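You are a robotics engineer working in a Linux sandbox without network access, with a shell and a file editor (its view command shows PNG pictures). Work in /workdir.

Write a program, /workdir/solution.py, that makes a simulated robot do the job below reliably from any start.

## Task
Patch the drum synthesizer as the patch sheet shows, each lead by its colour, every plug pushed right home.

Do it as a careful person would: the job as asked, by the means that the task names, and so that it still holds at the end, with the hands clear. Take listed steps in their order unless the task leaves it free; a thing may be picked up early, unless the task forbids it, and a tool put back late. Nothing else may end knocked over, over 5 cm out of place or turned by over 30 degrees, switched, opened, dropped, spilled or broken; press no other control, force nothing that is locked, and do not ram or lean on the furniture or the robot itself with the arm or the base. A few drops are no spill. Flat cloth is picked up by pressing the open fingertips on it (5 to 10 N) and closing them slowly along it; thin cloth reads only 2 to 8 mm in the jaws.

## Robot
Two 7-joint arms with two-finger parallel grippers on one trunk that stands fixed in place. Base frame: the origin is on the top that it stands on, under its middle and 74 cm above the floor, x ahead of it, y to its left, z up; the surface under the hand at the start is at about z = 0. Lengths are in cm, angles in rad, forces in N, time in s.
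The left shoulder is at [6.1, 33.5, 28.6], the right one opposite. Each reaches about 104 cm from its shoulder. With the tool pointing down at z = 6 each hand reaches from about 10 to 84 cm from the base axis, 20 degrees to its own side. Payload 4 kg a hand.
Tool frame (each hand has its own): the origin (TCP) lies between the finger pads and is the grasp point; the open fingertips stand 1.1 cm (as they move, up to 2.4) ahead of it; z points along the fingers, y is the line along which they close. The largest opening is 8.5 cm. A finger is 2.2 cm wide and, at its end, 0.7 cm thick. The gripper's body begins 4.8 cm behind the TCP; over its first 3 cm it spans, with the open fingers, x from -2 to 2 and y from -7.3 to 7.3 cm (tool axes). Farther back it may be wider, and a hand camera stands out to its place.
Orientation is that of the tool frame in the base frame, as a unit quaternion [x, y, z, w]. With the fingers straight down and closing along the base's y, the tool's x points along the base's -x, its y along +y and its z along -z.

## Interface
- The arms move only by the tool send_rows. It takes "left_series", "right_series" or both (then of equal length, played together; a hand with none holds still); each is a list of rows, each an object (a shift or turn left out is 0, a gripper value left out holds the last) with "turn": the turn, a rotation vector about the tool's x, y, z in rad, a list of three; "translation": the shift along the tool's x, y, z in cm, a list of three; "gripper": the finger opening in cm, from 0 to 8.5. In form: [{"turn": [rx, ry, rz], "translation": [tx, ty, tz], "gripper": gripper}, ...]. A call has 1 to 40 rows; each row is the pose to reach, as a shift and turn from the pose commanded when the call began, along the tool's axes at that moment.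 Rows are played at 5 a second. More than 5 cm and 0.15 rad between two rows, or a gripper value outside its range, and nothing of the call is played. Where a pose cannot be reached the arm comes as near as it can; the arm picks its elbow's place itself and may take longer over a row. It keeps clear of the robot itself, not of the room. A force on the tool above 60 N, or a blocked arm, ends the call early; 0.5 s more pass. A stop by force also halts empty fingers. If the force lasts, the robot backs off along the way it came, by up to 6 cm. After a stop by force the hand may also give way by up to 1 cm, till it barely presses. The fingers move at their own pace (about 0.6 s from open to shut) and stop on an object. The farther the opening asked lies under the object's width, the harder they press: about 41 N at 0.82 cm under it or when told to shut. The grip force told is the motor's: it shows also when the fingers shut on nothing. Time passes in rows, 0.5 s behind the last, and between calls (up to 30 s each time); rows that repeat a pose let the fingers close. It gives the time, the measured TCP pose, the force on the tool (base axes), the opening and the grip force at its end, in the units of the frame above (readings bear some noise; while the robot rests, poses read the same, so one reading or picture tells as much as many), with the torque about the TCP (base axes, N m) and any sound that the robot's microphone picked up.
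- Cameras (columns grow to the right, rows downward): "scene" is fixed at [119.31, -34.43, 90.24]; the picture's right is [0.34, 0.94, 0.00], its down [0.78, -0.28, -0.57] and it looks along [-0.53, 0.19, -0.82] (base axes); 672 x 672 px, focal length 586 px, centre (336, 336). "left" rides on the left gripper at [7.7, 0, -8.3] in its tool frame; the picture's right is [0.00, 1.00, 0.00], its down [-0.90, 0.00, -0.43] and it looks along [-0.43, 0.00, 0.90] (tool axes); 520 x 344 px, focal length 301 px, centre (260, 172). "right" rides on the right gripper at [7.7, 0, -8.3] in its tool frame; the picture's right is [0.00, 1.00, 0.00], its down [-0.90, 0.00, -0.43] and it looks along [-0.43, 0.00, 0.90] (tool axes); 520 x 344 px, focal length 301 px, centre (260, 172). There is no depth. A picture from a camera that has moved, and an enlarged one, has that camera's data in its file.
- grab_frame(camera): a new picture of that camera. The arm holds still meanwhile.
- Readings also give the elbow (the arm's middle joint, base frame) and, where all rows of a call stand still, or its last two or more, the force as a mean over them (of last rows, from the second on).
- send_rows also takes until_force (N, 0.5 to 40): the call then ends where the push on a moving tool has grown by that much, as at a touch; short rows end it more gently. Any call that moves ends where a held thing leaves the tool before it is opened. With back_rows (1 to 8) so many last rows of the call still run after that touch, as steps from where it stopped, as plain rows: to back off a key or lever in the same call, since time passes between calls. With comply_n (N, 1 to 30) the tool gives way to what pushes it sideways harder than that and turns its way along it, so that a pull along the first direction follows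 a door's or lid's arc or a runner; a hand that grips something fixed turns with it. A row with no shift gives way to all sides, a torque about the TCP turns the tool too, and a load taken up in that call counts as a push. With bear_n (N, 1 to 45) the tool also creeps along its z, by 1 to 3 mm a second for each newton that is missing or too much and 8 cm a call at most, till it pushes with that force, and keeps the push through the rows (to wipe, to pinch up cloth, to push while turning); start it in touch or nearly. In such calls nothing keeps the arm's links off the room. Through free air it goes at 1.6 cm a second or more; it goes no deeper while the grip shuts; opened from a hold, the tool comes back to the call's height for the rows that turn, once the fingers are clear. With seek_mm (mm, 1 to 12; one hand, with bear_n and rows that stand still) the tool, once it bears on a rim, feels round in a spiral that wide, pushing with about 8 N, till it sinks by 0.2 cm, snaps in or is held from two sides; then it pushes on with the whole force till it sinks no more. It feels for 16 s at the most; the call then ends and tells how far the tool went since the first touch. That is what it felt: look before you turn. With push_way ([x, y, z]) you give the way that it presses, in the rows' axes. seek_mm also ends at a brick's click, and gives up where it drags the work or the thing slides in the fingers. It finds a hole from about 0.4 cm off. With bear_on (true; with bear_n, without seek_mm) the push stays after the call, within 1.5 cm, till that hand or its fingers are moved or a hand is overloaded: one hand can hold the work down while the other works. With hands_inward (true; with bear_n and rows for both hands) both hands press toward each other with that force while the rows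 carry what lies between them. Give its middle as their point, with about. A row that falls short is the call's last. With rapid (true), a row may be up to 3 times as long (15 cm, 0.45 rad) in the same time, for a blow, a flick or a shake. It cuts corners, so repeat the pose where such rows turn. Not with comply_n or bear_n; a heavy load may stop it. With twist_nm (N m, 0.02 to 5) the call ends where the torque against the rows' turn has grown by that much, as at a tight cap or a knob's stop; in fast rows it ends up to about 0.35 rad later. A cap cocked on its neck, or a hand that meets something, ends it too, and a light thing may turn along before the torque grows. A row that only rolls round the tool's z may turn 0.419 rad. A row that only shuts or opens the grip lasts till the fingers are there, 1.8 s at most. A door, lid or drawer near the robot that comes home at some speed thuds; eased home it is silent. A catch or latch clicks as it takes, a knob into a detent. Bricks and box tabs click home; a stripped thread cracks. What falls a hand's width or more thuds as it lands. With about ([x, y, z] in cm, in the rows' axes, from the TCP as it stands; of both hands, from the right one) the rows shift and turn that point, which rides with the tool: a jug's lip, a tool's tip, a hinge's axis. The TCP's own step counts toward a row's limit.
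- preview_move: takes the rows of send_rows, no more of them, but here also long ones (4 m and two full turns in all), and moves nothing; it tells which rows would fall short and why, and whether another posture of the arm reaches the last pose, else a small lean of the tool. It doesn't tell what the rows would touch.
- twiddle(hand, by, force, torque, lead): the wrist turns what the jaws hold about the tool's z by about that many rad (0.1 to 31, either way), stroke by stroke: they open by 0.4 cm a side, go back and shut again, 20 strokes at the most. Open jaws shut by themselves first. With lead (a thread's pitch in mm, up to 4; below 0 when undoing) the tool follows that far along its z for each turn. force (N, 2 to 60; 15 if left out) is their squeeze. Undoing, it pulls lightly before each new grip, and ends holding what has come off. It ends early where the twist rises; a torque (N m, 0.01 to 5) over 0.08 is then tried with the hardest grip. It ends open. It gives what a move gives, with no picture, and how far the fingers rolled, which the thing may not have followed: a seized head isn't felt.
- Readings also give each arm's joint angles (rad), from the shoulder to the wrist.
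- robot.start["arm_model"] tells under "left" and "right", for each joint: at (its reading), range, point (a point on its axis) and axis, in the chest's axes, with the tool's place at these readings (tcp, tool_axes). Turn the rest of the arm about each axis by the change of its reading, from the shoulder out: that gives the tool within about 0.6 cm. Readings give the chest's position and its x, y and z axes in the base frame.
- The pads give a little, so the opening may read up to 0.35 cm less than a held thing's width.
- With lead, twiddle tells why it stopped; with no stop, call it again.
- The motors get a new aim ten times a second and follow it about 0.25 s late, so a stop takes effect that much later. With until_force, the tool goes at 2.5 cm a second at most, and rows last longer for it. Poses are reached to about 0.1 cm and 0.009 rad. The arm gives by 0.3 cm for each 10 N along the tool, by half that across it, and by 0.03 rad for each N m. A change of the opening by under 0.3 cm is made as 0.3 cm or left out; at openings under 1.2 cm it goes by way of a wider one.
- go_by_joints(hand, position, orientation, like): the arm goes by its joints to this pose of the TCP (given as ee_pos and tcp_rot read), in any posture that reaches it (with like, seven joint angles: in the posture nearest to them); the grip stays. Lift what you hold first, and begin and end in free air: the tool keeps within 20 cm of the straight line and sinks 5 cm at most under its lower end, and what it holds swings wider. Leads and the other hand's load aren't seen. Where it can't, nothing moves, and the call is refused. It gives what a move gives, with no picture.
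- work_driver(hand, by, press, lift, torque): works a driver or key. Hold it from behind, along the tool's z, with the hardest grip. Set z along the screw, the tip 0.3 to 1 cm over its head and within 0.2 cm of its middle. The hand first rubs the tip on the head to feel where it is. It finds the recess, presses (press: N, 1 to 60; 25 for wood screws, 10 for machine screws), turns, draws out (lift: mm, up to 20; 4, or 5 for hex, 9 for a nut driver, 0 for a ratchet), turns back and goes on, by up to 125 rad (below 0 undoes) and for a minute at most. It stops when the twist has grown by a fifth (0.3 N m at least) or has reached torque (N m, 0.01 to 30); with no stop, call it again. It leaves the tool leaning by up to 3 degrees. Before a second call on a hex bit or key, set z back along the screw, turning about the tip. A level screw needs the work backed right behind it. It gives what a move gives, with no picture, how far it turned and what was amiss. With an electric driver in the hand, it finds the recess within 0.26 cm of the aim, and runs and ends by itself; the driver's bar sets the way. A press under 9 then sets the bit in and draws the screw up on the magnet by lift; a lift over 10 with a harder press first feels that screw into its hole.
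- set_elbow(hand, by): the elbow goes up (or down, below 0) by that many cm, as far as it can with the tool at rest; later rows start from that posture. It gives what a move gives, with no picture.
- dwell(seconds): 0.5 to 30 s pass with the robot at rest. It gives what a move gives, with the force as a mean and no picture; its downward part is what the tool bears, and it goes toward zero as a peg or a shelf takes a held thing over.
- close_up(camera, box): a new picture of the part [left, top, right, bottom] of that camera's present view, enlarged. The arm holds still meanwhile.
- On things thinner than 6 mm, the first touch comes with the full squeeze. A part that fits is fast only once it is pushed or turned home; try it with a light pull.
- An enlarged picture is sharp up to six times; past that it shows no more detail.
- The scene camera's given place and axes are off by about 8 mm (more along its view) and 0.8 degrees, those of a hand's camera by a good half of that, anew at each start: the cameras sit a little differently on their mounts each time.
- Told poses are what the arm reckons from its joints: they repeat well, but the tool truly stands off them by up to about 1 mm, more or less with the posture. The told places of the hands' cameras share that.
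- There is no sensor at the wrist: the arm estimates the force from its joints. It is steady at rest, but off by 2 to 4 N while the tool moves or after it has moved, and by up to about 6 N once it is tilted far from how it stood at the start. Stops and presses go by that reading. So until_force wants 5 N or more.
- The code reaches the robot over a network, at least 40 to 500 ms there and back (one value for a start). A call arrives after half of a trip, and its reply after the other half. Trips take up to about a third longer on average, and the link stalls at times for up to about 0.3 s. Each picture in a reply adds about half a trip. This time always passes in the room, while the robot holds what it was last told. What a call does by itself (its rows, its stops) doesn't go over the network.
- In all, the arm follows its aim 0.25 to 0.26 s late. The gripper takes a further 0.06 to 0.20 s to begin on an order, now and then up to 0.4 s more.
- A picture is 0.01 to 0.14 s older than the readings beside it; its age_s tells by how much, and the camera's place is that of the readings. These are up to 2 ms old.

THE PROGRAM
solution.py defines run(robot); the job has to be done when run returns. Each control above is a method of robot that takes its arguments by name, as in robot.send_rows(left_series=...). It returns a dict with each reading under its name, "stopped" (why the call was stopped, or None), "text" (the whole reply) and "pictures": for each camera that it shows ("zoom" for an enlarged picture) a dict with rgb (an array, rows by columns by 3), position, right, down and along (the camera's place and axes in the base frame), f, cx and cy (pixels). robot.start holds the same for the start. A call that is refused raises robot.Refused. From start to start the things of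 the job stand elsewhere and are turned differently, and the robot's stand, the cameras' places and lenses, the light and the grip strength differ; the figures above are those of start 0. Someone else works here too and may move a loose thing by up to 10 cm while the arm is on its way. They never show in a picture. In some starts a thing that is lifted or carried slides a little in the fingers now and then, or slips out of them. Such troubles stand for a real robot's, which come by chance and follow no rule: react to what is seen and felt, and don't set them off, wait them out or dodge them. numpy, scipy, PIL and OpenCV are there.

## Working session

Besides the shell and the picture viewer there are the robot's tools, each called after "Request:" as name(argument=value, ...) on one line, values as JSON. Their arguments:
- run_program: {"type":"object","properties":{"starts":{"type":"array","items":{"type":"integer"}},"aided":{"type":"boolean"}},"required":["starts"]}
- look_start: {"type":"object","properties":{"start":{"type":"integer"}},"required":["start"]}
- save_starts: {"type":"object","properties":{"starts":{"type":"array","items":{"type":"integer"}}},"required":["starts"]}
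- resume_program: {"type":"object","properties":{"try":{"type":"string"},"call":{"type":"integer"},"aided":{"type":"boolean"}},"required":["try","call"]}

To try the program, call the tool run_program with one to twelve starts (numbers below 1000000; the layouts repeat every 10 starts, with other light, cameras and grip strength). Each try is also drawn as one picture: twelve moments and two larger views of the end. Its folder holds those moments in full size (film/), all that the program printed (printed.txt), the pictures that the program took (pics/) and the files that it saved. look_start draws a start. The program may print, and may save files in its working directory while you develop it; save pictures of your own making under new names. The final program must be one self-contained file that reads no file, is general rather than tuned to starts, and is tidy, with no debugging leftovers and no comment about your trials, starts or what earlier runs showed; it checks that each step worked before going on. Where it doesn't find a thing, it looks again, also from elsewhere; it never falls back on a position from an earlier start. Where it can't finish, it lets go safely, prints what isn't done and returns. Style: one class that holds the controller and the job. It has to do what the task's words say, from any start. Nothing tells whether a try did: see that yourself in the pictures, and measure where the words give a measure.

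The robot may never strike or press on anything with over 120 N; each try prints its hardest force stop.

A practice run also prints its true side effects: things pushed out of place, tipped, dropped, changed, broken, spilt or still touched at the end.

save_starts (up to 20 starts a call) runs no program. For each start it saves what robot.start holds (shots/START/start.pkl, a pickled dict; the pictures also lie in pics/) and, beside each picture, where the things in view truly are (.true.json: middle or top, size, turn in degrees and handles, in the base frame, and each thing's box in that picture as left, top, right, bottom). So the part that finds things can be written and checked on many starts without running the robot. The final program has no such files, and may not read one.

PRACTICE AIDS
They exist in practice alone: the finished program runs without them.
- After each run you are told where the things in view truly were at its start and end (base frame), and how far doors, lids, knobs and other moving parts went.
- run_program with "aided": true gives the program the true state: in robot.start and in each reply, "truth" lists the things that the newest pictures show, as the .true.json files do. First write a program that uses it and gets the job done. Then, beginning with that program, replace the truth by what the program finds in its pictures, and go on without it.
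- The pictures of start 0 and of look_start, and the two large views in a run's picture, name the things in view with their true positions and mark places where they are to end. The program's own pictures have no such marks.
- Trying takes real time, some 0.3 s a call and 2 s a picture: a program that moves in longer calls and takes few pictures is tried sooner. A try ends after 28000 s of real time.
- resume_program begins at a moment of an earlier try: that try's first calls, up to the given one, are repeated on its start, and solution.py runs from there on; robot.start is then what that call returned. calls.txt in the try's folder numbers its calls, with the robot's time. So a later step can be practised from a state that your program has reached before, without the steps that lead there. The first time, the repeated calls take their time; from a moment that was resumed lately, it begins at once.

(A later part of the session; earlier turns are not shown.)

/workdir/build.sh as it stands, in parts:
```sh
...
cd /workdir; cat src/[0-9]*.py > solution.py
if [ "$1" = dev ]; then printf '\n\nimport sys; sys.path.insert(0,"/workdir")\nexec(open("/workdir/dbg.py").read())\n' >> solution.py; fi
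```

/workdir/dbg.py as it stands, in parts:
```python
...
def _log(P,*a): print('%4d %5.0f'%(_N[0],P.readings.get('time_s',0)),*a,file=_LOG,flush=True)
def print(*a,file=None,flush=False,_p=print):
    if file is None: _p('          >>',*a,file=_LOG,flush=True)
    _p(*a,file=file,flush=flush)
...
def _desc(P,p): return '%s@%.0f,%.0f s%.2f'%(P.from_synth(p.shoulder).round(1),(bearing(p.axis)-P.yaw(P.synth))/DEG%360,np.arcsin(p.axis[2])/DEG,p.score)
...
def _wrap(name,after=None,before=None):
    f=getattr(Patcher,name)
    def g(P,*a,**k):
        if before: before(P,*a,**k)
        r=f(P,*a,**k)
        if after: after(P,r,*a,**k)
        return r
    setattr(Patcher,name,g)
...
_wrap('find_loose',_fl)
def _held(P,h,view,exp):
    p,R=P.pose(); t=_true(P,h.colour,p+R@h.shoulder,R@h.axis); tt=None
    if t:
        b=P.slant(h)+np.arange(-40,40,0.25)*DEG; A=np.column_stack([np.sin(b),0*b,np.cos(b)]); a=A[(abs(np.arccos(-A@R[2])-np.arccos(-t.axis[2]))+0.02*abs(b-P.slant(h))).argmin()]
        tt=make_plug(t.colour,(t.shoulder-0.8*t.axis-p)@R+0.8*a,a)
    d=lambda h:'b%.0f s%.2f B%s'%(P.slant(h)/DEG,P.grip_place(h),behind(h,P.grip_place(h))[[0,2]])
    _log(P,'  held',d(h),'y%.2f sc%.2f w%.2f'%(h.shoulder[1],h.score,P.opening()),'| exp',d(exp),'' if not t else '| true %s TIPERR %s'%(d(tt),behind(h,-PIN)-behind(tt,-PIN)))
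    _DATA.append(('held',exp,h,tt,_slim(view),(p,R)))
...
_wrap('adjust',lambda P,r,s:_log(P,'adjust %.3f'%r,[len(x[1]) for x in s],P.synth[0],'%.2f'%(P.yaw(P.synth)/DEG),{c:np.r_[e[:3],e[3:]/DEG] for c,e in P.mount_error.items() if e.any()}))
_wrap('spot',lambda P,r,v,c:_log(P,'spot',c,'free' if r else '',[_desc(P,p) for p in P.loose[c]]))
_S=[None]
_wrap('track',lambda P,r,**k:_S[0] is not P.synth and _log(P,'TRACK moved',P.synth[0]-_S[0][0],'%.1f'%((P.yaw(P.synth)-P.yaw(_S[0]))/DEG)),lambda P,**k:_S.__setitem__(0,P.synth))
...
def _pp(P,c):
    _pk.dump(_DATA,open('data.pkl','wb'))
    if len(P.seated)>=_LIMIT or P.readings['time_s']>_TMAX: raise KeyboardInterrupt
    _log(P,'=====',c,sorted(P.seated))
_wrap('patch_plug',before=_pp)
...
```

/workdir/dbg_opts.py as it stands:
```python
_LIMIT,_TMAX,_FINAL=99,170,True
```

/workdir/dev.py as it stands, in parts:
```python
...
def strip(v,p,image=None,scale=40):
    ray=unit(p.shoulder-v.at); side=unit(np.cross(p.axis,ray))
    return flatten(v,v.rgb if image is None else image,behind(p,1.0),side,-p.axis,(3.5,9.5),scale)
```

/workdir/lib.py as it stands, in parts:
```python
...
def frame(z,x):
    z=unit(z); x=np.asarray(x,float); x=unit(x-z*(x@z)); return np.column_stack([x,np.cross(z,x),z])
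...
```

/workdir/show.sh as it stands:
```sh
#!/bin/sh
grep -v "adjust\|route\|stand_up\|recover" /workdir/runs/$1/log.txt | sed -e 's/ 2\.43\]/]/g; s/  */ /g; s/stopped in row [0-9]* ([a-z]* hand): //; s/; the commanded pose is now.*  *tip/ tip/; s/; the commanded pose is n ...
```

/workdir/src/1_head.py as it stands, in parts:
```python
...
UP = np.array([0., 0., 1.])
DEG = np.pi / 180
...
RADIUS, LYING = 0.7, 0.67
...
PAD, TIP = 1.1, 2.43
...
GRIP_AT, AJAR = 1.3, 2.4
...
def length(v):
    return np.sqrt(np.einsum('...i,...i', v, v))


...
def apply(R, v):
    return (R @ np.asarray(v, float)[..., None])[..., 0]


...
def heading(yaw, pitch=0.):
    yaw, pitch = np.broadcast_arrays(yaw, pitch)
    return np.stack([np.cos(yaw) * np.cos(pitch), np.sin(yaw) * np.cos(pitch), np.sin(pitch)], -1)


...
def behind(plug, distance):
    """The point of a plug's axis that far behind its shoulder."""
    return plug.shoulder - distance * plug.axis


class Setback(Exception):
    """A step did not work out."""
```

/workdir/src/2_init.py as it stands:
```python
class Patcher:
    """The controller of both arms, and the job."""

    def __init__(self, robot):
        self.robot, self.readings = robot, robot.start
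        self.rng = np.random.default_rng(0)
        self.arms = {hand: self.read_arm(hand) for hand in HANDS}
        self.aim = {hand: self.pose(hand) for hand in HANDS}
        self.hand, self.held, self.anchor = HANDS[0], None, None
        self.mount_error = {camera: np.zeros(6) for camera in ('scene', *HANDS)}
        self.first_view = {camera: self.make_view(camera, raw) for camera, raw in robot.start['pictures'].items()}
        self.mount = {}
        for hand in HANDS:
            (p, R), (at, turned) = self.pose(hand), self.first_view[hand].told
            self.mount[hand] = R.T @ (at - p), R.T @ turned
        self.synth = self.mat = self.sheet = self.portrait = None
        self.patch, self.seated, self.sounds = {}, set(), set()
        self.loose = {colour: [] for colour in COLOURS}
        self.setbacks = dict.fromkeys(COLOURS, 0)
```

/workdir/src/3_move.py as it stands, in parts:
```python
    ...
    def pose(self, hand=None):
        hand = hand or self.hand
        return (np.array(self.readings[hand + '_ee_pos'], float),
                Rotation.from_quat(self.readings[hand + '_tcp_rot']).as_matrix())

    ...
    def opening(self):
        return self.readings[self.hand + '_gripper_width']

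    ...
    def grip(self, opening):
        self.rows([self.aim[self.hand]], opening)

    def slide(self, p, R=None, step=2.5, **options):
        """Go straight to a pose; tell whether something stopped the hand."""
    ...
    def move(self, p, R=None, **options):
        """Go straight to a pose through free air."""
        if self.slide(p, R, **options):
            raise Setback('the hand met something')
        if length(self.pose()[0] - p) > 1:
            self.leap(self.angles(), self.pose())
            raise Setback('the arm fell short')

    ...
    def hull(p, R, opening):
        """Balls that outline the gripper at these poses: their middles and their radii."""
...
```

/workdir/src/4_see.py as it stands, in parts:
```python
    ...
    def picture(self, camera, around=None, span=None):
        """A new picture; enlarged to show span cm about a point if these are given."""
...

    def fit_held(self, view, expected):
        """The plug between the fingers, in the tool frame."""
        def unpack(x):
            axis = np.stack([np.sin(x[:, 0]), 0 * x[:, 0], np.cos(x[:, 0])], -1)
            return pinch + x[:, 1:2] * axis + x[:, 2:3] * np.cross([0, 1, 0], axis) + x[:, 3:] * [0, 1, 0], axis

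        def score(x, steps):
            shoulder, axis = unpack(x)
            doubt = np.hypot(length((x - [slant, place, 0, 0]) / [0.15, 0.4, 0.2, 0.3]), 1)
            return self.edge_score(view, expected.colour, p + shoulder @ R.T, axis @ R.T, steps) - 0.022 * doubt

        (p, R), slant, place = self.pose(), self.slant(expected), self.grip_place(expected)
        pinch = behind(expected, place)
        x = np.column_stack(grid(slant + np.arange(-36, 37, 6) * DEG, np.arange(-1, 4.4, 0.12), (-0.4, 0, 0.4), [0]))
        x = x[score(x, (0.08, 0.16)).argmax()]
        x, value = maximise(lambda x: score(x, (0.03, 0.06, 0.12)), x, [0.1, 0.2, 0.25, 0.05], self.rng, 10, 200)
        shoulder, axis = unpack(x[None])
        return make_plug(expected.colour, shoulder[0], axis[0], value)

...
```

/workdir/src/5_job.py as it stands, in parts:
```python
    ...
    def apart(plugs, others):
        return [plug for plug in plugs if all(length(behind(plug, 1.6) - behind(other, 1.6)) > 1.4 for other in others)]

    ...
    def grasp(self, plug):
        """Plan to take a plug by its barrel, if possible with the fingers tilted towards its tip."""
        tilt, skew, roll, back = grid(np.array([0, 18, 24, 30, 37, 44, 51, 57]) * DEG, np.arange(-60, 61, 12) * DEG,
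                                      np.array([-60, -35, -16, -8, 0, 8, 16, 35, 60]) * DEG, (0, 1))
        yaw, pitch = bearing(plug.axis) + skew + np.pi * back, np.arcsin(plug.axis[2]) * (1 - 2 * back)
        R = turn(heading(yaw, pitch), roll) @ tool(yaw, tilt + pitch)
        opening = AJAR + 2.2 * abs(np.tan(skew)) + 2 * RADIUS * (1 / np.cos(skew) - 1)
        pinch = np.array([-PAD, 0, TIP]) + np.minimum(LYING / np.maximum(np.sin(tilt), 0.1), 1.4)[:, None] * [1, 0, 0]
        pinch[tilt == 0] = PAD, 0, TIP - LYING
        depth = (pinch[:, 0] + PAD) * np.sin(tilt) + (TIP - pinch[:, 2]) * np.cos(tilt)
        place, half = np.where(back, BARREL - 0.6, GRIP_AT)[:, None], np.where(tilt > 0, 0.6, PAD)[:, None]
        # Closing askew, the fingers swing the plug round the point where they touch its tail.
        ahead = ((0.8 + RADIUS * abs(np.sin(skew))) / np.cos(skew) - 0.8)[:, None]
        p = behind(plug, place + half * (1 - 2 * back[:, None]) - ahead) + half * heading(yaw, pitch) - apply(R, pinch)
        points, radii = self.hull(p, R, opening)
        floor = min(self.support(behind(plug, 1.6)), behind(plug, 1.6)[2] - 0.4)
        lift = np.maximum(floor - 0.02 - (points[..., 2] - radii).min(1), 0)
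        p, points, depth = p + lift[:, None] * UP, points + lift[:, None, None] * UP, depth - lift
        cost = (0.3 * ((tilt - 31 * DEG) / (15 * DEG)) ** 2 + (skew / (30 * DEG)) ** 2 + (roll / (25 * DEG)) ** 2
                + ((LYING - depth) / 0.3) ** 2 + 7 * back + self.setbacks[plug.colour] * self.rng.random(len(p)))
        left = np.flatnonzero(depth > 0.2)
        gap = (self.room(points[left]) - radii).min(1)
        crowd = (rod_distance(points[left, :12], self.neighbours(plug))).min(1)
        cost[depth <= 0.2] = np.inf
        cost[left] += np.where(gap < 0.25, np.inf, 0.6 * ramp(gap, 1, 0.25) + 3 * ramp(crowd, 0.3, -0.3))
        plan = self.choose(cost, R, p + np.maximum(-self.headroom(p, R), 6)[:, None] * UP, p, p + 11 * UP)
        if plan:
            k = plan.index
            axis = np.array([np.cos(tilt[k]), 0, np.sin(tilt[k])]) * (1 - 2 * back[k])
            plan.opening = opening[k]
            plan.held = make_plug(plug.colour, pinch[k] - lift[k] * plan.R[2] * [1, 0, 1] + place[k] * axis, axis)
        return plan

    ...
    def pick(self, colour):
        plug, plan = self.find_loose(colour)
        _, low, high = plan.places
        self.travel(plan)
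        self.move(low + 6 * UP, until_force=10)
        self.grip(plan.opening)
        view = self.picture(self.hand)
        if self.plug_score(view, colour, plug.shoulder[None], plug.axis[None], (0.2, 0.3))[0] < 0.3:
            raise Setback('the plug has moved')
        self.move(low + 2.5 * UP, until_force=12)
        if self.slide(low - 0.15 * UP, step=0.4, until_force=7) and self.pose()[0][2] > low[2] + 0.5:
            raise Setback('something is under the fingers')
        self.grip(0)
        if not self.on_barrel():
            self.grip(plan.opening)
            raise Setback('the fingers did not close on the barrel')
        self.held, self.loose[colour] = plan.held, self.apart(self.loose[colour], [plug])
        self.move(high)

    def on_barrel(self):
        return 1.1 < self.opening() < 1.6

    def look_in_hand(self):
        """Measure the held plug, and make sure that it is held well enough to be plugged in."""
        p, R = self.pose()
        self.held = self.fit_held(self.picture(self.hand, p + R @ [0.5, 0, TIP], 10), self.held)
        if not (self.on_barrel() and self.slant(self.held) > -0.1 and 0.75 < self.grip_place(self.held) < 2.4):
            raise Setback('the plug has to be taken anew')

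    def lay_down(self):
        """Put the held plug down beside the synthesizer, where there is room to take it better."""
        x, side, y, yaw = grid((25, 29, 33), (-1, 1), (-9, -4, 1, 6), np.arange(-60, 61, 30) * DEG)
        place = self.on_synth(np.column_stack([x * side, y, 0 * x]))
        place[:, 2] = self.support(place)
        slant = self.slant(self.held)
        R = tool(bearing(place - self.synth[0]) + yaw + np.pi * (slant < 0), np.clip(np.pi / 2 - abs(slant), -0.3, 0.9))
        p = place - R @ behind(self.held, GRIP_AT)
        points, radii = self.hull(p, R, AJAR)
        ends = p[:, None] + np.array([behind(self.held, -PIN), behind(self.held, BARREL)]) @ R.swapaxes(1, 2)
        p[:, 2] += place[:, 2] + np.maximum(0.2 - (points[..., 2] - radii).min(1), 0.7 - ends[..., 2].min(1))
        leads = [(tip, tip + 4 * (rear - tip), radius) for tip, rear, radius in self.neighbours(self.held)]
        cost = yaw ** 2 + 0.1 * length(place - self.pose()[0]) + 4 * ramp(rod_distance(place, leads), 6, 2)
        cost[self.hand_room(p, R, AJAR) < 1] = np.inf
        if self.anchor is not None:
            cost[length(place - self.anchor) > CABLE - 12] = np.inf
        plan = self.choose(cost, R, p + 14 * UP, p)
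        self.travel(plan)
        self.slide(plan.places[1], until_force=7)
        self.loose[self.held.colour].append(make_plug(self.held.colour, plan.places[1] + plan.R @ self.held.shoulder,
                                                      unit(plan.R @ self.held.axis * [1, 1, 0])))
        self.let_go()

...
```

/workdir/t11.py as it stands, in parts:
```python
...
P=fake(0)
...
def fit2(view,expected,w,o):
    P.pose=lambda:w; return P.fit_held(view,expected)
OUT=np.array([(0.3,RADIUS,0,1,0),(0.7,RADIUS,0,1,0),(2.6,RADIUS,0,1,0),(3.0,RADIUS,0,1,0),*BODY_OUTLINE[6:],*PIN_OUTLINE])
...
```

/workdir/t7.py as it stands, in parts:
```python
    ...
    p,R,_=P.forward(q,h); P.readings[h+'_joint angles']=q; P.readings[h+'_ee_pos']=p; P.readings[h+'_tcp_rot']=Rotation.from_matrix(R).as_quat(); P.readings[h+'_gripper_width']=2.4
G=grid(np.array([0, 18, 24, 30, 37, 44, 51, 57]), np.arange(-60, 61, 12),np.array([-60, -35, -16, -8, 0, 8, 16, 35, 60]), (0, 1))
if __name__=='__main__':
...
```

```bash
cd /workdir && cat > ed.py <<'EOF'
def sub(f,a,b,count=1):
    s=open(f).read(); assert a in s,(f,a); open(f,'w').write(s.replace(a,b,count))
def between(f,a,b,new):
    s=open(f).read(); i=s.index(a); j=s.index(b,i) if b else len(s); open(f,'w').write(s[:i]+new+s[j:])
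H,I,M,V,J=['/workdir/src/'+n for n in('1_head.py','2_init.py','3_move.py','4_see.py','5_job.py')]
D='/workdir/dbg.py'
EOF
python3 - <<'EOF'
from ed import *
sub(J,"np.arange(-60, 61, 12) * DEG,\n","np.arange(-70, 71, 10) * DEG,\n")
sub(J,"opening = AJAR + 2.2 * abs(np.tan(skew)) + 2 * RADIUS * (1 / np.cos(skew) - 1)","opening = np.minimum(AJAR + 2.2 * abs(np.tan(skew)) + 2 * RADIUS * (1 / np.cos(skew) - 1), 8)")
between(J,"        # Closing askew","        points, radii = self.hull(p, R, opening)","""        ahead = 0.7 * skew[:, None] ** 2
        p = behind(plug, place + half * (1 - 2 * back[:, None]) - ahead) + half * heading(yaw, pitch) - apply(R, pinch)
""")
sub(J,"            plan.opening = opening[k]\n","            plan.opening, plan.reversed = opening[k], back[k]\n")
between(J,"        self.grip(0)\n        if not self.on_barrel():","    def on_barrel(self):",'''        self.close_on(plan)
        self.loose[colour] = self.apart(self.loose[colour], [plug])
        self.move(high)

    def close_on(self, plan):
        """Shut the fingers, which turns the plug in line with them; take it anew till it is held at the right place."""
        for chances in (2, 1, 0):
            self.grip(0)
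            if not 0.25 < self.opening() < 1.6:
                break
            held = self.fit_held(plan.held, 0.4 + 0.5 * (plan.opening - AJAR) + (not self.on_barrel()))
            error = (held.shoulder - plan.held.shoulder) @ plan.held.axis
            if plan.reversed or (self.on_barrel() and (abs(error) < 0.5 or not chances)):
                self.held = held
                return
            self.grip(AJAR + 0.3)
            target = self.aim[self.hand][0] + error * plan.R @ plan.held.axis
            self.slide(target + 0.25 * UP, step=0.5, until_force=10)
            self.slide(target, step=0.5, until_force=7)
        self.grip(plan.opening)
        raise Setback('the fingers did not close on the barrel')

''')
sub(J,"""        p, R = self.pose()
        self.held = self.fit_held(self.picture(self.hand, p + R @ [0.5, 0, TIP], 10), self.held)
""","""        self.held = self.fit_held(self.held)
""")
sub(V,'''    def fit_held(self, view, expected):
        """The plug between the fingers, in the tool frame."""''','''    def fit_held(self, expected, play=0.4):
        """The plug between the fingers, in the tool frame; it may have slid from where it is expected by about play."""''')
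sub(V,"/ [0.15, 0.4, 0.2, 0.3])","/ [0.15, play, 0.2, 0.3])")
sub(V,"        pinch = behind(expected, place)\n","        pinch, view = behind(expected, place), self.picture(self.hand, p + R @ [0.5, 0, TIP], 10 + play)\n")
sub(V,"np.arange(-1, 4.4, 0.12), (-0.4, 0, 0.4)","place + np.arange(-3, 3.6, 0.12), (-0.4, 0, 0.4)")
sub(J,"(-9, -4, 1, 6), np.arange(-60, 61, 30) * DEG)","(-9, -4, 1, 6), np.arange(-150, 181, 30) * DEG)")
sub(J,"cost = yaw ** 2 + 0.1 * length(place - self.pose()[0])","cost = 1.5 * abs(yaw) + 0.2 * length(place - self.pose()[0])")
sub(D,"def _held(P,h,view,exp):\n","_PIC=[None]\n_wrap('picture',lambda P,v,*a:_PIC.__setitem__(0,v))\ndef _held(P,h,exp,*a):\n    view=_PIC[0]\n")
sub(D,"_wrap('spot',lambda P,r,v,c:_log(P,'spot',c,'free' if r else '',[_desc(P,p) for p in P.loose[c]]))\n","_FREE={}\n_wrap('spot',lambda P,r,v,c:_FREE.__setitem__(c,r))\n")
sub(D,"_log(P,'=====',c,sorted(P.seated))","_log(P,'=====',c,len(P.seated),'free' if _FREE.get(c) else '',*[_desc(P,p) for p in P.loose[c]])")
EOF
sed -i 's/    P.pose=lambda:w; return P.fit_held(view,expected)/    P.pose=lambda:w; P.picture=lambda *a:view; return P.fit_held(expected)/' t11.py
sed -i 's/np.arange(-60, 61, 12),np.array/np.arange(-70, 71, 10),np.array/' t7.py
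./build.sh; python3 t7.py | sed -n '2p;5p;10p'; echo "_LIMIT,_TMAX,_FINAL=99,1250,True" > dbg_opts.py; ./build.sh dev
```

```text
1 left b 2.1(51,20,0,0) | b 3.0(57,30,0,0) | g 1.6(37,10,0,0) | o 2.0(44,-30,0,0) | o 3.6(51,-40,0,0) | r 13.3(24,70,0,1) | r 5.7(30,-50,0,0) | w 6.7(51,-70,0,0) | w 14.0(57,70,0,1) | y 2.1(24,30,0,0) | y 1.3 0.1s
4 right b 0.6 | b 0.6 | o 3.9(37,-50,0,0) | o 5.2(44,-60,0,0) | r 7.7(0,50,-8,0) | r 0.5 | w 13.3(30,50,8,1) | w 3.8(44,-50,0,0) | y 1.0 | y 0.5 0.1s
9 left b 2.2(51,20,0,0) | b 3.3(57,30,0,0) | g 1.6(51,10,0,0) | o 9.6(24,40,0,1) | o 4.9(37,-60,0,0) | r 13.5(24,70,0,1) | r 4.5(37,-50,0,0) | w 5.4(51,-60,0,0) | w 7.2(57,-70,0,0) | y 2.3(24,30,0,0) | y 1.2 0.1s
```

Request:
run_program(starts=[20,21,24,29], aided=true)

```text
start 20: the program ran to its end; ended at 1286 s after 755 calls; force stops 0; side effects: none; picture: runs/019_start20/film.png
truly, at the start (base frame, cm): red jack lead middle [68.1, -39.9, 0.3]; red jack plug middle [80.9, -32.0, 0.7], turned 134.0 degrees; red jack plug middle [78.0, -28.9, 0.7], turned 134.0 degrees; blue jack lead middle [25.0, 13.7, 1.4]; blue jack plug middle [37.0, 22.7, 1.8], turned 135.0 degrees; blue jack plug middle [34.0, 25.7, 1.8], turned 135.0 degrees; yellow jack lead middle [39.1, -0.5, 1.4]; yellow jack plug middle [51.1, 8.5, 1.8], turned 135.0 degrees; yellow jack plug middle [48.2, 11.5, 1.8], turned 135.0 degrees; white jack lead middle [75.3, -40.8, 0.8]; white jack plug middle [89.7, -37.2, 0.7], turned 112.0 degrees; white jack plug middle [88.1, -33.3, 0.7], turned 112.0 degrees; orange jack lead middle [61.2, -58.5, 0.3]; orange jack plug middle [71.3, -47.4, 0.7], turned 146.0 degrees; orange jack plug middle [67.9, -45.1, 0.7], turned 146.0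 degrees; green jack lead middle [32.1, 6.6, 1.4]
truly, at the end (base frame, cm): red jack lead middle [68.3, -40.1, 0.3]; red jack plug middle [81.0, -31.9, 0.7], turned 133.0 degrees; red jack plug middle [78.0, -28.9, 0.7], turned 134.0 degrees; blue jack lead middle [74.2, -22.6, 5.9]; blue jack plug middle [64.6, -16.3, 7.5], turned 15.0 degrees; blue jack plug middle [76.6, -41.7, 0.7], turned 43.0 degrees; yellow jack lead middle [53.8, -16.1, 11.6]; yellow jack plug middle [59.3, -10.9, 7.5], turned -165.0 degrees; yellow jack plug middle [60.1, -20.8, 7.5], turned -69.0 degrees; white jack lead middle [67.0, -27.1, 6.9]; white jack plug middle [86.4, -32.2, 0.8], turned 73.0 degrees; white jack plug middle [62.0, -13.6, 7.5], turned -155.0 degrees; orange jack lead middle [64.0, -18.0, 13.7]; orange jack plug middle [54.0, -5.5, 7.5], turned -153.0 degrees; orange jack plug middle [62.8, -23.5, 7.5], turned 16.0 degrees; green jack lead middle [50.6, -6.8, 9.2]
yellow lead: something is under the fingers
white lead: the plug has moved
white lead: the fingers did not close on the barrel
white lead: the plug has moved
yellow lead: something is under the fingers
yellow lead: the plug did not go into its jack
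blue lead: the hand met something
blue lead: the hand met something

start 21: the program ran to its end; ended at 1311 s after 778 calls; force stops 0; side effects: none; picture: runs/019_start21/film.png
truly, at the start (base frame, cm): red jack lead middle [84.6, 5.4, 0.4]; red jack plug middle [86.9, 20.3, 0.7], turned 179.0 degrees; red jack plug middle [82.7, 20.2, 0.7], turned 179.0 degrees; blue jack lead middle [17.9, 23.2, 1.4]; blue jack plug middle [20.1, 38.0, 1.8], turned 180.0 degrees; blue jack plug middle [15.9, 38.1, 1.8], turned 180.0 degrees; yellow jack lead middle [37.9, 23.1, 1.4]; yellow jack plug middle [40.1, 37.9, 1.8], turned 180.0 degrees; yellow jack plug middle [35.9, 37.9, 1.8], turned 180.0 degrees; white jack lead middle [96.4, -5.0, 0.3]; white jack plug middle [100.9, 9.3, 0.7], turned 171.0 degrees; white jack plug middle [96.8, 10.0, 0.7], turned 171.0 degrees; orange jack lead middle [89.7, 13.9, 0.3]; orange jack plug middle [98.7, 25.0, 0.7], turned 153.0 degrees; orange jack plug middle [96.0, 28.3, 0.7], turned 149.0 degrees; green jack lead middle [27.9, 23.1, 1.4]
truly, at the end (base frame, cm): red jack lead middle [85.4, 16.2, 0.3]; red jack plug middle [85.8, 31.4, 0.7], turned 155.0 degrees; red jack plug middle [81.1, 28.9, 0.7], turned 180.0 degrees; blue jack lead middle [62.3, 22.0, 15.1]; blue jack plug middle [67.2, 29.8, 7.5], turned -179.0 degrees; blue jack plug middle [70.9, 23.4, 7.5], turned -76.0 degrees; yellow jack lead middle [58.9, 20.1, 9.5]; yellow jack plug middle [59.6, 29.9, 7.5], turned -178.0 degrees; yellow jack plug middle [67.1, 23.4, 7.5], turned 176.0 degrees; white jack lead middle [55.9, 26.9, 11.7]; white jack plug middle [63.3, 23.4, 7.6], turned -47.0 degrees; white jack plug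 middle [63.4, 29.8, 7.5], turned -45.0 degrees; orange jack lead middle [61.4, 31.8, 8.7]; orange jack plug middle [52.0, 29.9, 7.5], turned -177.0 degrees; orange jack plug middle [59.5, 23.5, 7.5], turned -117.0 degrees; green jack lead middle [46.3, 20.8, 13.3]
truly, parts that move: drum synthesizer tempo knob turns from 0 (shut) to 270 (open) degrees: 100 at the start, 100 to 100 on the way, 100 at the end; drum synthesizer tune knob turns from 0 (shut) to 270 (open) degrees: 160 at the start, 160 to 160 on the way, 160 at the end; drum synthesizer decay knob turns from 0 (shut) to 270 (open) degrees: 70 at the start, 70 to 70 on the way, 70 at the end; drum synthesizer volume knob turns from 0 (shut) to 270 (open) degrees: 130 at the start, 130 to 130 on the way, 130 at the end
red lead: the fingers did not close on the barrel
red lead: the fingers did not close on the barrel
white lead: the arm fell short
white lead: the plug has to be taken anew
red lead: the fingers did not close on the barrel
green lead: the plug has to be taken anew
red lead: the plug has to be taken anew
red lead: the fingers did not close on the barrel
red lead: the fingers did not close on the barrel
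red lead: the fingers did not close on the barrel

start 24: the program ran to its end; ended at 1488 s after 795 calls; force stops 0; side effects: none; picture: runs/019_start24/film.png
truly, at the start (base frame, cm): red jack lead middle [70.8, -63.3, 0.3]; red jack plug middle [82.8, -54.3, 0.7], turned 135.0 degrees; red jack plug middle [79.8, -51.3, 0.7], turned 135.0 degrees; blue jack lead middle [37.3, -1.3, 1.4]; blue jack plug middle [49.4, 7.5, 1.8], turned 134.0 degrees; blue jack plug middle [46.5, 10.5, 1.8], turned 134.0 degrees; yellow jack lead middle [51.2, -15.7, 1.4]; yellow jack plug middle [63.4, -6.9, 1.8], turned 134.0 degrees; yellow jack plug middle [60.4, -3.9, 1.8], turned 134.0 degrees; white jack lead middle [87.8, -61.5, 0.3]; white jack plug middle [94.0, -47.6, 0.7], turned 164.0 degrees; white jack plug middle [89.8, -46.8, 0.7], turned 164.0 degrees; orange jack lead middle [84.5, -74.2, 0.4]; orange jack plug middle [91.8, -61.1, 0.7], turned 159.0 degrees; orange jack plug middle [87.9, -59.5, 0.7], turned 160.0 degrees; green jack lead middle [44.3, -8.5, 1.4]
truly, at the end (base frame, cm): red jack lead middle [64.6, -36.0, 10.0]; red jack plug middle [65.9, -23.9, 7.5], turned 157.0 degrees; red jack plug middle [72.6, -42.7, 7.5], turned -155.0 degrees; blue jack lead middle [79.1, -38.4, 10.9]; blue jack plug middle [72.9, -32.8, 7.5], turned -56.0 degrees; blue jack plug middle [70.3, -39.8, 8.5], turned 10.0 degrees; yellow jack lead middle [56.6, -18.4, 7.7]; yellow jack plug middle [47.1, -5.7, 1.8], turned -17.0 degrees; yellow jack plug middle [64.0, -9.3, 2.7], turned 17.0 degrees; white jack lead middle [79.3, -16.5, 0.3]; white jack plug middle [70.6, -29.8, 8.0], turned 41.0 degrees; white jack plug middle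 [83.0, -10.8, -22.3], turned 4.0 degrees; orange jack lead middle [74.3, -15.2, 1.5]; orange jack plug middle [87.7, -31.1, 1.8], turned -4.0 degrees; orange jack plug middle [71.8, -8.8, 1.8], turned 53.0 degrees; green jack lead middle [62.9, -28.9, 10.4]
orange lead: the plug has to be taken anew
white lead: the plug has to be taken anew
white lead: the hand met something
blue lead: the hand met something
blue lead: no plug was found within reach
blue lead: the plug has moved
white lead: the hand met something
yellow lead: something is under the fingers
yellow lead: the plug did not go into its jack

start 29: the program ran to its end; ended at 1336 s after 778 calls; force stops 0; side effects: none; picture: runs/019_start29/film.png
truly, at the start (base frame, cm): red jack lead middle [89.1, 15.0, 0.3]; red jack plug middle [89.0, 29.8, 0.7], turned -172.0 degrees; red jack plug middle [84.8, 29.5, 0.7], turned -171.0 degrees; blue jack lead middle [17.7, 23.5, 1.4]; blue jack plug middle [19.8, 38.3, 1.8], turned -180.0 degrees; blue jack plug middle [15.6, 38.3, 1.8], turned -180.0 degrees; yellow jack lead middle [37.8, 23.5, 1.4]; yellow jack plug middle [39.8, 38.4, 1.8], turned -180.0 degrees; yellow jack plug middle [35.6, 38.4, 1.8], turned -180.0 degrees; white jack lead middle [100.3, 18.7, 0.3]; white jack plug middle [101.2, 33.7, 0.7], turned -175.0 degrees; white jack plug middle [97.0, 33.4, 0.7], turned -175.0 degrees; orange jack lead middle [87.3, 3.2, 0.4]; orange jack plug middle [88.9, 18.1, 0.7], turned -178.0 degrees; orange jack plug middle [84.6, 18.0, 0.7], turned -178.0 degrees; green jack lead middle [27.8, 23.5, 1.4]
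truly, at the end (base frame, cm): red jack lead middle [82.1, 20.9, 4.6]; red jack plug middle [92.3, 31.8, 0.7], turned 82.0 degrees; red jack plug middle [75.7, 24.3, 8.0], turned -176.0 degrees; blue jack lead middle [65.5, 44.4, -0.5]; blue jack plug middle [68.1, 30.7, 7.5], turned -170.0 degrees; blue jack plug middle [64.8, 50.6, -23.4], turned 101.0 degrees; yellow jack lead middle [62.4, 24.4, 19.7]; yellow jack plug middle [68.1, 24.3, 7.5], turned -163.0 degrees; yellow jack plug middle [60.4, 30.6, 7.5], turned -46.0 degrees; white jack lead middle [77.9, 26.5, 9.2]; white jack plug middle [94.1, 36.1, 0.7], turned 114.0 degrees; white jack plug middle [64.2, 30.6, 7.5], turned -179.0 degrees; orange jack lead middle [61.5, 22.0, 12.4]; orange jack plug middle [60.5, 24.2, 7.5], turned -160.0 degrees; orange jack plug middle [52.8, 30.5, 7.5], turned -16.0 degrees; green jack lead middle [50.4, 20.2, 10.9]
orange lead: the fingers did not close on the barrel
orange lead: the fingers did not close on the barrel
red lead: the hand met something
red lead: the hand met something
red lead: the hand met something
blue lead: no plug was found within reach
blue lead: no plug was found within reach
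blue lead: the plug has moved
yellow lead: the plug has to be taken anew
white lead: a cable holds the hand
white lead: a cable holds the hand
```

```bash
cd /workdir; cat > brief.sh <<'EOF'
#!/bin/sh
# one line per attempt
for r in "$@"; do python3 - "$r" <<'PY'
import re,sys
out=[]
for l in open('/workdir/runs/%s/log.txt'%sys.argv[1]):
    w=l.split(); t=' '.join(w[2:])
    if not w: continue
    if w[0]=='>>': out.append('!!'+' '.join(w[1:]).split(': ')[-1])
    elif t.startswith('====='): out.append('\n%s#%s %s%s'%(w[1],w[0],w[3],w[4]))
    elif t.startswith('examine: none'): out.append('NONE')
    elif t.startswith('examine'): m=re.search(r'\[(.*?)\]@(\d+),(-?\d+) s([\d.]+)',t); out.append('(%s)@%s%s'%(','.join('%.0f'%float(x) for x in m[1].split()[:2]),m[2],'' if abs(int(m[3]))<9 else '/'+m[3])+(' sc'+m[4] if float(m[4])<.8 else ''))
    elif t.startswith('grasp'): out.append('g%s'%w[5]+(' k'+w[9] if abs(int(w[9]))>25 else ''))
    elif t.startswith('held'):
        m=re.search(r'TIPERR \[(.*?)\]',t); e=sum(float(x)**2 for x in m[1].split())**.5 if m else 0
        out.append('%s/%.1f'%(w[3],float(w[4][1:]))+('E%.1f'%e if e>0.6 else ''))
    elif t.startswith('insert'): out.append('J%s@%s'%(w[3],w[5] if len(w)>5 else 'None'))
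    elif 'snap' in t: out.append('SNAP'+(' POP' if 'pop' in t else ''))
    elif t.startswith('stop') or t.startswith('heard'):
        m=re.search(r'tip (-?[\d.]+)',t); k=re.search(r'touch (\d+)',t)
        out.append(('t'+k[1] if k else 'sank' if 'sank' in t else 'STOP:'+re.sub(r'.*hand\): ','',t)[:40])+(':%.1f'%float(m[1]) if m else '')+(' POP' if 'pop' in t else '')+(' THUD' if 'thud' in t else ''))
    elif t.startswith(('TRACK','FORCE','END')): out.append(t)
    elif t.startswith(('lay_down','rest')): out.append(t.upper())
    elif not w[0].isdigit(): out.append(l.strip())
print('##',sys.argv[1],' '.join(out))
PY
done
EOF
chmod +x brief.sh; ./brief.sh 019_start20 019_start21 019_start24 019_start29
```

```text
## 019_start20 REST REST 
32#24 yellow0 (22,-12)@270 g1.3 k30 t7 !!something is under the fingers 
54#44 white0 (-34,-9)@247 g0.1 b52/0.9 b54/1.0 b21/1.2 J11@346 b22/1.2 t6:-0.1 sank:-1.8 SNAP 
113#81 white1 NONE REST NONE NONE (42,12)@216/13 sc0.69 g1.8 !!the plug has moved 
180#114 white1 NONE REST NONE NONE NONE NONE NONE (-27,20)@91 sc0.72 g1.5 !!the fingers did not close on the barrel REST TRACK moved [-0. -0. 0.] 0.0 
286#176 white1 (-28,19)@295 sc0.63 g1.0 !!the plug has moved 
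312#193 green1 (32,-12)@270 g0.2 b61/0.9 b62/1.1 b23/1.1 J15@346 b25/1.3 t6:-0.1 sank:-2.0 SNAP 
371#231 green2 (37,-11)@323 g0.2 b58/0.9 b57/1.1 b25/1.2 J5@16 b27/1.4 SNAP 
430#273 orange3 (-28,14)@281 g0.1 b57/1.4 b57/1.6 b13/1.6 TRACK moved [ 8.08 -8.24 0. ] 0.0 J4@151 b14/1.7 t6:-1.1 SNAP TRACK moved [-8.07 8.24 0. ] 0.0 
501#320 orange4 (-31,3)@187/-16 g0.1 b61/1.2 b61/1.2 b25/1.2 J14@346 b26/1.3 t6:-0.1 sank:-1.7 t28:-2.2 SNAP 
566#365 yellow5 (22,-12)@270 g1.7 k30 t7 !!something is under the fingers REST TRACK moved [0.01 0.01 0. ] 0.0 
612#389 yellow5 (22,-12)@270 g1.7 k30 b65/0.9 b64/1.0 b16/1.2 J12@331 b18/1.2 t6:0.0 sank:-1.9 SNAP 
678#428 yellow6 (26,-12)@303 g0.4 b64/0.9 b63/0.9 b40/1.0 b35/1.1 J2@136 b36/1.1 t6:-0.6 sank:-1.6 t28:-2.7 b37/1.2 b35/1.2 J2@136 b34/1.2 t6:-1.1 t28:-2.5 b37/1.2 b34/1.3 J2@136 b34/1.2 t6:-1.2 t28:-2.5 b35/1.2 !!the plug did not go into its jack LAY_DOWN 
889#542 yellow6 (34,-5)@7 g0.3 b59/1.0 b57/1.1 b22/1.2 J2@151 b22/1.3 t6:-0.9 SNAP 
954#583 blue7 t10 (42,-12)@270 g0.2 b59/1.0 b60/1.2 b21/1.3 J10@151 b42/1.7E1.2 t6:-0.2 STOP:heard None tip -0.29 [-7.7 -2.9 5.9] w1.:-0.3 b24/1.8 b22/1.6 J10@151 b23/1.7 t6:-1.2 SNAP 
1088#648 blue8 (29,-11)@3 g0.2 b59/1.1 b58/1.2 b20/1.2 J1@136 t10:5.1 !!the hand met something LAY_DOWN 
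1175#695 blue8 (-33,6)@174 g0.3 b45/1.2E0.9 b42/1.3E1.2 b16/1.2 J1@151 t10:4.6 !!the hand met something LAY_DOWN REST TRACK moved [-0.07 -0.05 0. ] -0.3 REST REST END 8 {'red': 0, 'orange': 0, 'yellow': 0, 'green': 0, 'blue': 2, 'white': 3} cpu 50
## 019_start21 REST REST 
26#23 red0 (-25,6)@269 g6.0 k-70 !!the fingers did not close on the barrel 
58#48 red0 (-25,5)@261 g5.2 k-60 b82/-1.5E0.7 !!the fingers did not close on the barrel 
98#75 yellow0 (21,-12)@270 g1.1 b64/1.1 b63/1.2 b27/1.1 J12@270 b27/1.2 t6:-1.1 SNAP 
158#111 yellow1 (26,-11)@304 g0.2 b60/0.9 b58/1.1 b24/1.1 J2@270 b26/1.1 t6:-1.1 SNAP 
219#153 white2 (-36,16)@260 g6.1 k-70 b33/4.0E1.3 b39/2.1 b39/2.7 !!the arm fell short LAY_DOWN 
282#193 white2 (-20,13)@360 sc0.71 g8.1 k170 b-111/-2.0E21.7 b-111/-2.0E22.4 !!the plug has to be taken anew LAY_DOWN 
329#224 orange2 (-35,-2)@240 g1.6 k-30 b44/1.1 b44/1.3 b14/1.2 J4@330 b15/1.3 t6:-1.1 SNAP 
404#266 orange3 (-31,-2)@204 g0.1 b53/0.9 b55/1.1 b24/1.1 J14@270 b25/1.1 SNAP REST TRACK moved [ 0.01 -0.02 0. ] 0.0 
486#312 white4 (15,18)@118 g1.8 b89/1.3 b89/1.3 b51/1.8 b51/1.8 J3@270 b55/1.8 t6:-0.1 sank:-1.9 SNAP 
579#366 white5 (16,18)@108/-25 g0.2 b60/1.2 b63/0.9 b26/1.2 J11@270 b27/1.0 t6:-0.8 t28:-1.8 SNAP REST TRACK moved [0.01 0.01 0. ] 0.0 
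674#418 red6 (-23,5)@249 g6.4 k-70 !!the fingers did not close on the barrel 
707#437 green6 (31,-12)@270 g0.8 b45/0.8 b45/1.0 b16/1.0 J15@315 b13/0.9 t6:0.0 sank:-2.5 t28:-2.6 b18/0.3 !!the plug has to be taken anew LAY_DOWN 
790#485 blue6 (41,-12)@271 g2.0 b40/0.9 b41/0.9 b18/1.0 J10@270 b18/0.9 t6:-1.1 SNAP 
850#524 blue7 NONE REST (32,-6)@11/-11 g0.4 b61/1.0 b61/1.1 b24/1.2 J1@285 b25/1.3 t6:-1.1 SNAP 
936#577 green8 (30,-12)@355 g0.5 b67/0.9 b67/1.0 b34/1.1 J15@270 b35/1.1 t6:-0.4 sank:-2.0 SNAP 
1006#615 green9 (37,-13)@313 g0.4 b48/1.0 b49/1.1 b22/1.1 J5@270 b19/1.1 t6:-1.2 SNAP 
1074#655 red10 (-23,4)@251 g6.8 k-70 b74/2.1 b69/2.8 b66/2.7 b70/2.9 !!the plug has to be taken anew LAY_DOWN REST TRACK moved [ 0.02 -0.03 0. ] 0.0 
1147#695 red10 (-24,-6)@254 g5.8 k-50 !!the fingers did not close on the barrel 
1180#712 red10 (-20,-3)@269 sc0.78 (-25,-6)@246 sc0.76 g3.9 k-40 b66/0.9 b94/-0.3E2.2 !!the fingers did not close on the barrel REST TRACK moved [-0. -0. 0.] 0.0 
1245#751 red10 (-24,-5)@245 g3.6 k-50 !!the fingers did not close on the barrel REST REST END 10 {'red': 7, 'orange': 0, 'yellow': 0, 'green': 0, 'blue': 0, 'white': 0} cpu 51
## 019_start24 REST REST 
34#23 red0 (-22,7)@272 g1.2 b51/1.2 b51/1.2 b17/1.3 J0@1 b18/1.3 t6:-0.1 SNAP 
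100#61 red1 (-26,8)@211 g0.4 b63/1.3 b62/1.3 b18/1.3 J13@346 b19/1.3 SNAP 
172#103 green2 (31,-12)@270 g0.3 b64/1.2 b65/1.3 b21/1.3 J15@346 b22/1.3 SNAP 
241#140 green3 (38,-10)@325 g0.2 b58/1.0 b58/1.1 b20/1.4 TRACK moved [ 7.99 -8.27 0. ] 0.0 J5@16 b21/1.5E20.8 t6:-1.1 t28:-2.0 b23/1.4E24.1 TRACK moved [-8.29 8.11 0. ] -1.2 b21/1.4 J5@17 b21/1.4E11.2 t6:-1.1 SNAP 
358#207 orange4 (-33,6)@298 g3.7 k-50 b49/1.3 b49/1.3 b19/1.3 J4@137 b18/1.3 t6:-1.0 t28:-2.0 b21/1.5 b21/1.5 J4@122 b21/1.4 t6:-1.1 b31/0.8 b23/0.7 !!the plug has to be taken anew LAY_DOWN 
539#296 white4 (-32,-7)@253 g3.2 k-50 b45/0.5 b47/2.2 b47/2.8 b46/2.8 !!the plug has to be taken anew LAY_DOWN 
604#336 white4 (-26,-3)@295 g2.7 k-40 b43/1.5 b46/1.5 b10/1.5 J11@92 b7/1.4 t6:0.1 sank:-1.5 t28:-1.7 STOP:the arm was blocked; the commanded pose :-1.7 !!the hand met something t20:-0.5 LAY_DOWN t6 TRACK moved [-0.84 0.36 0. ] 2.0 
707#388 blue4 (40,-13)@268 g0.2 b52/1.0 b52/1.0 b18/1.1 J10@90 b19/1.1 t6:-0.1 sank:-1.7 t28:-1.9 SNAP 
801#436 blue5 (29,-13)@349/-12 g0.1 b61/1.2 b62/1.1 b21/1.3 J1@15 b22/1.4 t6:-0.1 sank:-1.8 t28:-1.9 SNAP !!the hand met something t20:-0.1 LAY_DOWN t6 TRACK moved [-2.29 -0.54 0. ] -6.7 
903#485 blue5 REST NONE NONE NONE NONE NONE NONE NONE NONE NONE !!no plug was found within reach REST TRACK moved [-0. 0.01 0. ] 0.0 
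1008#552 blue5 NONE REST (-9,4)@80 sc0.64 g3.1 !!the plug has moved REST TRACK moved [ 0. -0. 0.] 0.0 
1078#586 white5 (-26,-8)@231/-13 g0.6 b46/1.1 b46/1.0 b16/1.0 J11@337 t10:5.2 !!the hand met something LAY_DOWN FORCE 24 after leap [ 19. -46. 1.] 
1159#633 yellow5 (20,-12)@279/11 g1.7 t7 !!something is under the fingers 
1196#651 yellow5 (20,-13)@278/10 g1.5 b87/1.3 b86/1.2 b47/1.5 b47/1.5 J12@337 b47/1.5 t6:-0.0 sank:-1.1 t28:-1.4 t40:-2.3 b48/1.5 b47/1.5 b46/1.5 J12@337 b48/1.4 t6:-0.0 sank:-1.7 t28:-1.9 t40:-2.3 b49/1.5 b46/1.5 b47/1.4 J12@337 b48/1.4 t6:-1.0 t28:-1.9 t40:-2.2 b52/1.5 !!the plug did not go into its jack LAY_DOWN REST TRACK moved [0. 0.01 0. ] 0.0 REST REST END 5 {'red': 0, 'orange': 1, 'yellow': 2, 'green': 0, 'blue': 3, 'white': 3} cpu 54
## 019_start29 REST REST 
27#24 orange0 (-28,8)@272 g5.4 k-60 !!the fingers did not close on the barrel 
59#46 orange0 (-28,8)@256 g3.3 b51/1.5 b50/1.4 b10/1.5 J4@285 b10/1.5 SNAP 
117#81 orange1 (-23,5)@235 g2.7 k-40 !!the fingers did not close on the barrel 
153#100 orange1 (-24,6)@223/-9 g1.8 k-34 b53/1.5 b53/1.6 b11/1.4 J14@300 b11/1.6 SNAP 
207#140 red2 (-25,-3)@280 g7.5 k-70 b68/1.2 b68/1.2 b19/1.2 J0@300 b19/1.3 t6:-0.2 sank:-1.9 t28:-2.0 SNAP !!the hand met something t20:1.6 LAY_DOWN FORCE 14 after leap [-13. 3. 5.] STOP:the arm was blocked; the commanded pose :-0.7 FORCE 15 after leap [-13. 3. 7.] t6 TRACK moved [1.16 0.05 0. ] 0.3 
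298#194 red2 (-32,-8)@237 g1.2 b44/1.0 b47/1.1 TRACK moved [-11.51 -0.08 0. ] 0.0 b15/1.1 TRACK moved [11.51 0.07 0. ] 0.0 J0@315 t10:4.0 !!the hand met something LAY_DOWN 
375#242 green2 (32,-12)@269 g1.5 b46/1.1 b45/1.0 b18/1.1 J15@315 b18/1.2 t6:-1.1 SNAP 
449#283 green3 (39,-13)@321 g0.2 b49/0.9 b50/0.9 b20/1.1 J5@270 b21/1.2 t6:-1.1 SNAP REST TRACK moved [-0.01 -0. 0. ] 0.0 
525#332 red4 (-31,-6)@191 g0.6 b62/0.9 b64/0.8 t15:-1.9 b30/0.8 J0@300 t10:4.0 !!the hand met something LAY_DOWN 
598#373 blue4 (42,-12)@270 g2.0 b39/1.0 b41/0.9 b14/1.3 J10@285 b14/1.3 SNAP 
673#415 blue5 NONE REST NONE NONE NONE !!no plug was found within reach 
742#457 blue5 REST NONE NONE NONE !!no plug was found within reach REST TRACK moved [ 0.01 -0. 0. ] 0.0 
820#497 blue5 REST (-5,-3)@129 sc0.59 g0.9 !!the plug has moved 
868#529 yellow5 (22,-12)@269 g0.8 b64/1.0 b65/1.1 b23/1.2 J12@270 b16/1.4 t6:-0.1 sank:-0.8 t28:-0.8 b7/1.1E1.6 b20/0.1 !!the plug has to be taken anew LAY_DOWN 
984#590 yellow5 (30,-12)@9 g0.8 b60/1.0 b59/1.1 b21/1.3 J12@270 b22/1.5 t6:-1.2 SNAP 
1046#628 yellow6 (32,-7)@16 g0.4 b63/0.9 b62/1.0 b18/1.1 J2@60 b20/1.2 t6:-0.1 sank:-1.7 t28:-1.9 SNAP 
1131#673 white7 t10 t10 t10 t10 t10 t10 !!a cable holds the hand 
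1176#696 white7 t10 t10 t10 t10 t10 t10 !!a cable holds the hand REST t10 TRACK moved [-0.03 0.01 0. ] 0.0 
1233#727 white7 (-36,-6)@261 g4.6 k-50 b32/1.4 b31/1.6 b13/1.4 J11@270 b13/1.5 SNAP REST REST END 8 {'red': 3, 'orange': 0, 'yellow': 0, 'green': 0, 'blue': 3, 'white': 0} cpu 53
```

```bash
cd /workdir
f(){ awk -v a=$2 -v b=$3 '$2>=a && $2<=b' runs/$1/log.txt | sed -e 's/  */ /g; s/| exp [^|]*//; s/; the commanded pose is now[^t]*t//' | cut -c1-190; echo; }; f 019_start29 245 298; f 019_start24 855 903; f 019_start20 735 790
```

```text
 166 259 held b19 s1.18 B[-0.06 2.43] y0.12 sc0.54 w1.33 | true b20 s1.35 B[-0.19 2.43] TIPERR [ 0.03 0.18 -0.15]
 167 259 insert 0 yaw 300 cost 0.2
 167 259 route vias 1
 171 266 held b19 s1.31 B[-0.11 2.43] y0.10 sc0.45 w1.33 | true b19 s1.40 B[-0.16 2.43] TIPERR [ 0.02 0.15 -0.09]
 173 270 stop touch 6 tip -0.21 [-12.9 2.4 6.4] w1.33
 174 274 stop stopped in row 2 (left hand): it sank and bears again, or is held from two sidesh tip -1.85 [-12.8 2.3 4.7] w1.33
 175 277 stop touch 28 tip -1.99 [-12.9 2.3 4.6] w1.33
 177 282 stop stopped in row 10 (left hand): the arm was blockedhe measured one snap tip 0.35 [-11.9 2.4 7. ] w1.64
 177 282 recover
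 178 286 stop touch 20 tip 1.64 [-11.5 2.4 8.2] w1.72
 178 286 lay_down
 178 286 route vias 1
 179 288 FORCE 14 after leap [-13. 3. 5.]
 180 290 stop stopped (left hand): the arm was blockedhe measured one tip -0.69 [-13.7 3.9 4.9] w1.48
 181 291 FORCE 15 after leap [-13. 3. 7.]
 182 294 stop touch 6 [-13.9 2.7 5.3] w1.48
 188 298 TRACK moved [1.16 0.05 0. ] 0.3
 194 298 ===== red 2 free [-32.6 -8.5 -6.1]@236,0 s1.00 [-13.7 3.1 0.7]@207,0 s0.99

 464 864 held b21 s1.34 B[0.15 2.43] y-0.03 sc0.53 w1.32 | true b22 s1.44 B[0. 2.43] TIPERR [ 0.02 -0.06 -0.06]
 465 864 insert 1 yaw 15 cost 0.7
 469 876 held b22 s1.37 B[0.09 2.43] y0.06 sc0.56 w1.32 | true b21 s1.48 B[-0.08 2.43] TIPERR [ 0.14 0.07 -0.11]
 471 880 stop touch 6 tip -0.13 [-8.7 3.5 6.5] w1.32
 472 884 stop stopped in row 2 (right hand): it sank and bears again, or is held from two sides tip -1.79 [-8.7 3.4 4.9] w1.32
 473 886 stop touch 28 tip -1.88 [-8.7 3.4 4.8] w1.32
 475 892 stop stopped in row 10 (right hand): the arm was blockedhe measured one snap tip -1.18 [-7.8 4.9 5.5] w1.32
 475 892 recover
 476 896 stop touch 20 tip -0.09 [-7.1 5.7 6.6] w1.35
 476 896 lay_down
 477 898 stop touch 6 [-7.1 6.1 5.6] w1.35
 483 903 TRACK moved [-2.29 -0.54 0. ] -6.7
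 485 903 ===== blue 5 
 485 903 rest

 466 746 held b35 s1.11 B[0.39 2.43] y-0.14 sc0.57 w1.33 | true b37 s1.26 B[0.25 2.43] TIPERR [-0.04 -0.15 -0.06]
 467 746 insert 2 yaw 136 cost 0.4
 472 757 held b36 s1.10 B[0.39 2.43] y0.00 sc0.42 w1.36 | true b37 s1.25 B[0.17 2.43] TIPERR [ 0.06 0.01 -0.07]
 474 761 stop touch 6 tip -0.57 [-6.6 4. 5.7] w1.36
 475 764 stop stopped in row 2 (right hand): it sank and bears again, or is held from two sides tip -1.63 [-6.5 4.1 4.7] w1.36
 476 767 stop touch 28 tip -2.72 [-6.6 4.1 3.6] w1.36
 479 772 held b37 s1.17 B[0.35 2.43] y0.00 sc0.46 w1.33 | true b36 s1.30 B[0.25 2.43] TIPERR [ 0.11 0.01 -0.16]
 479 772 stand_up
```

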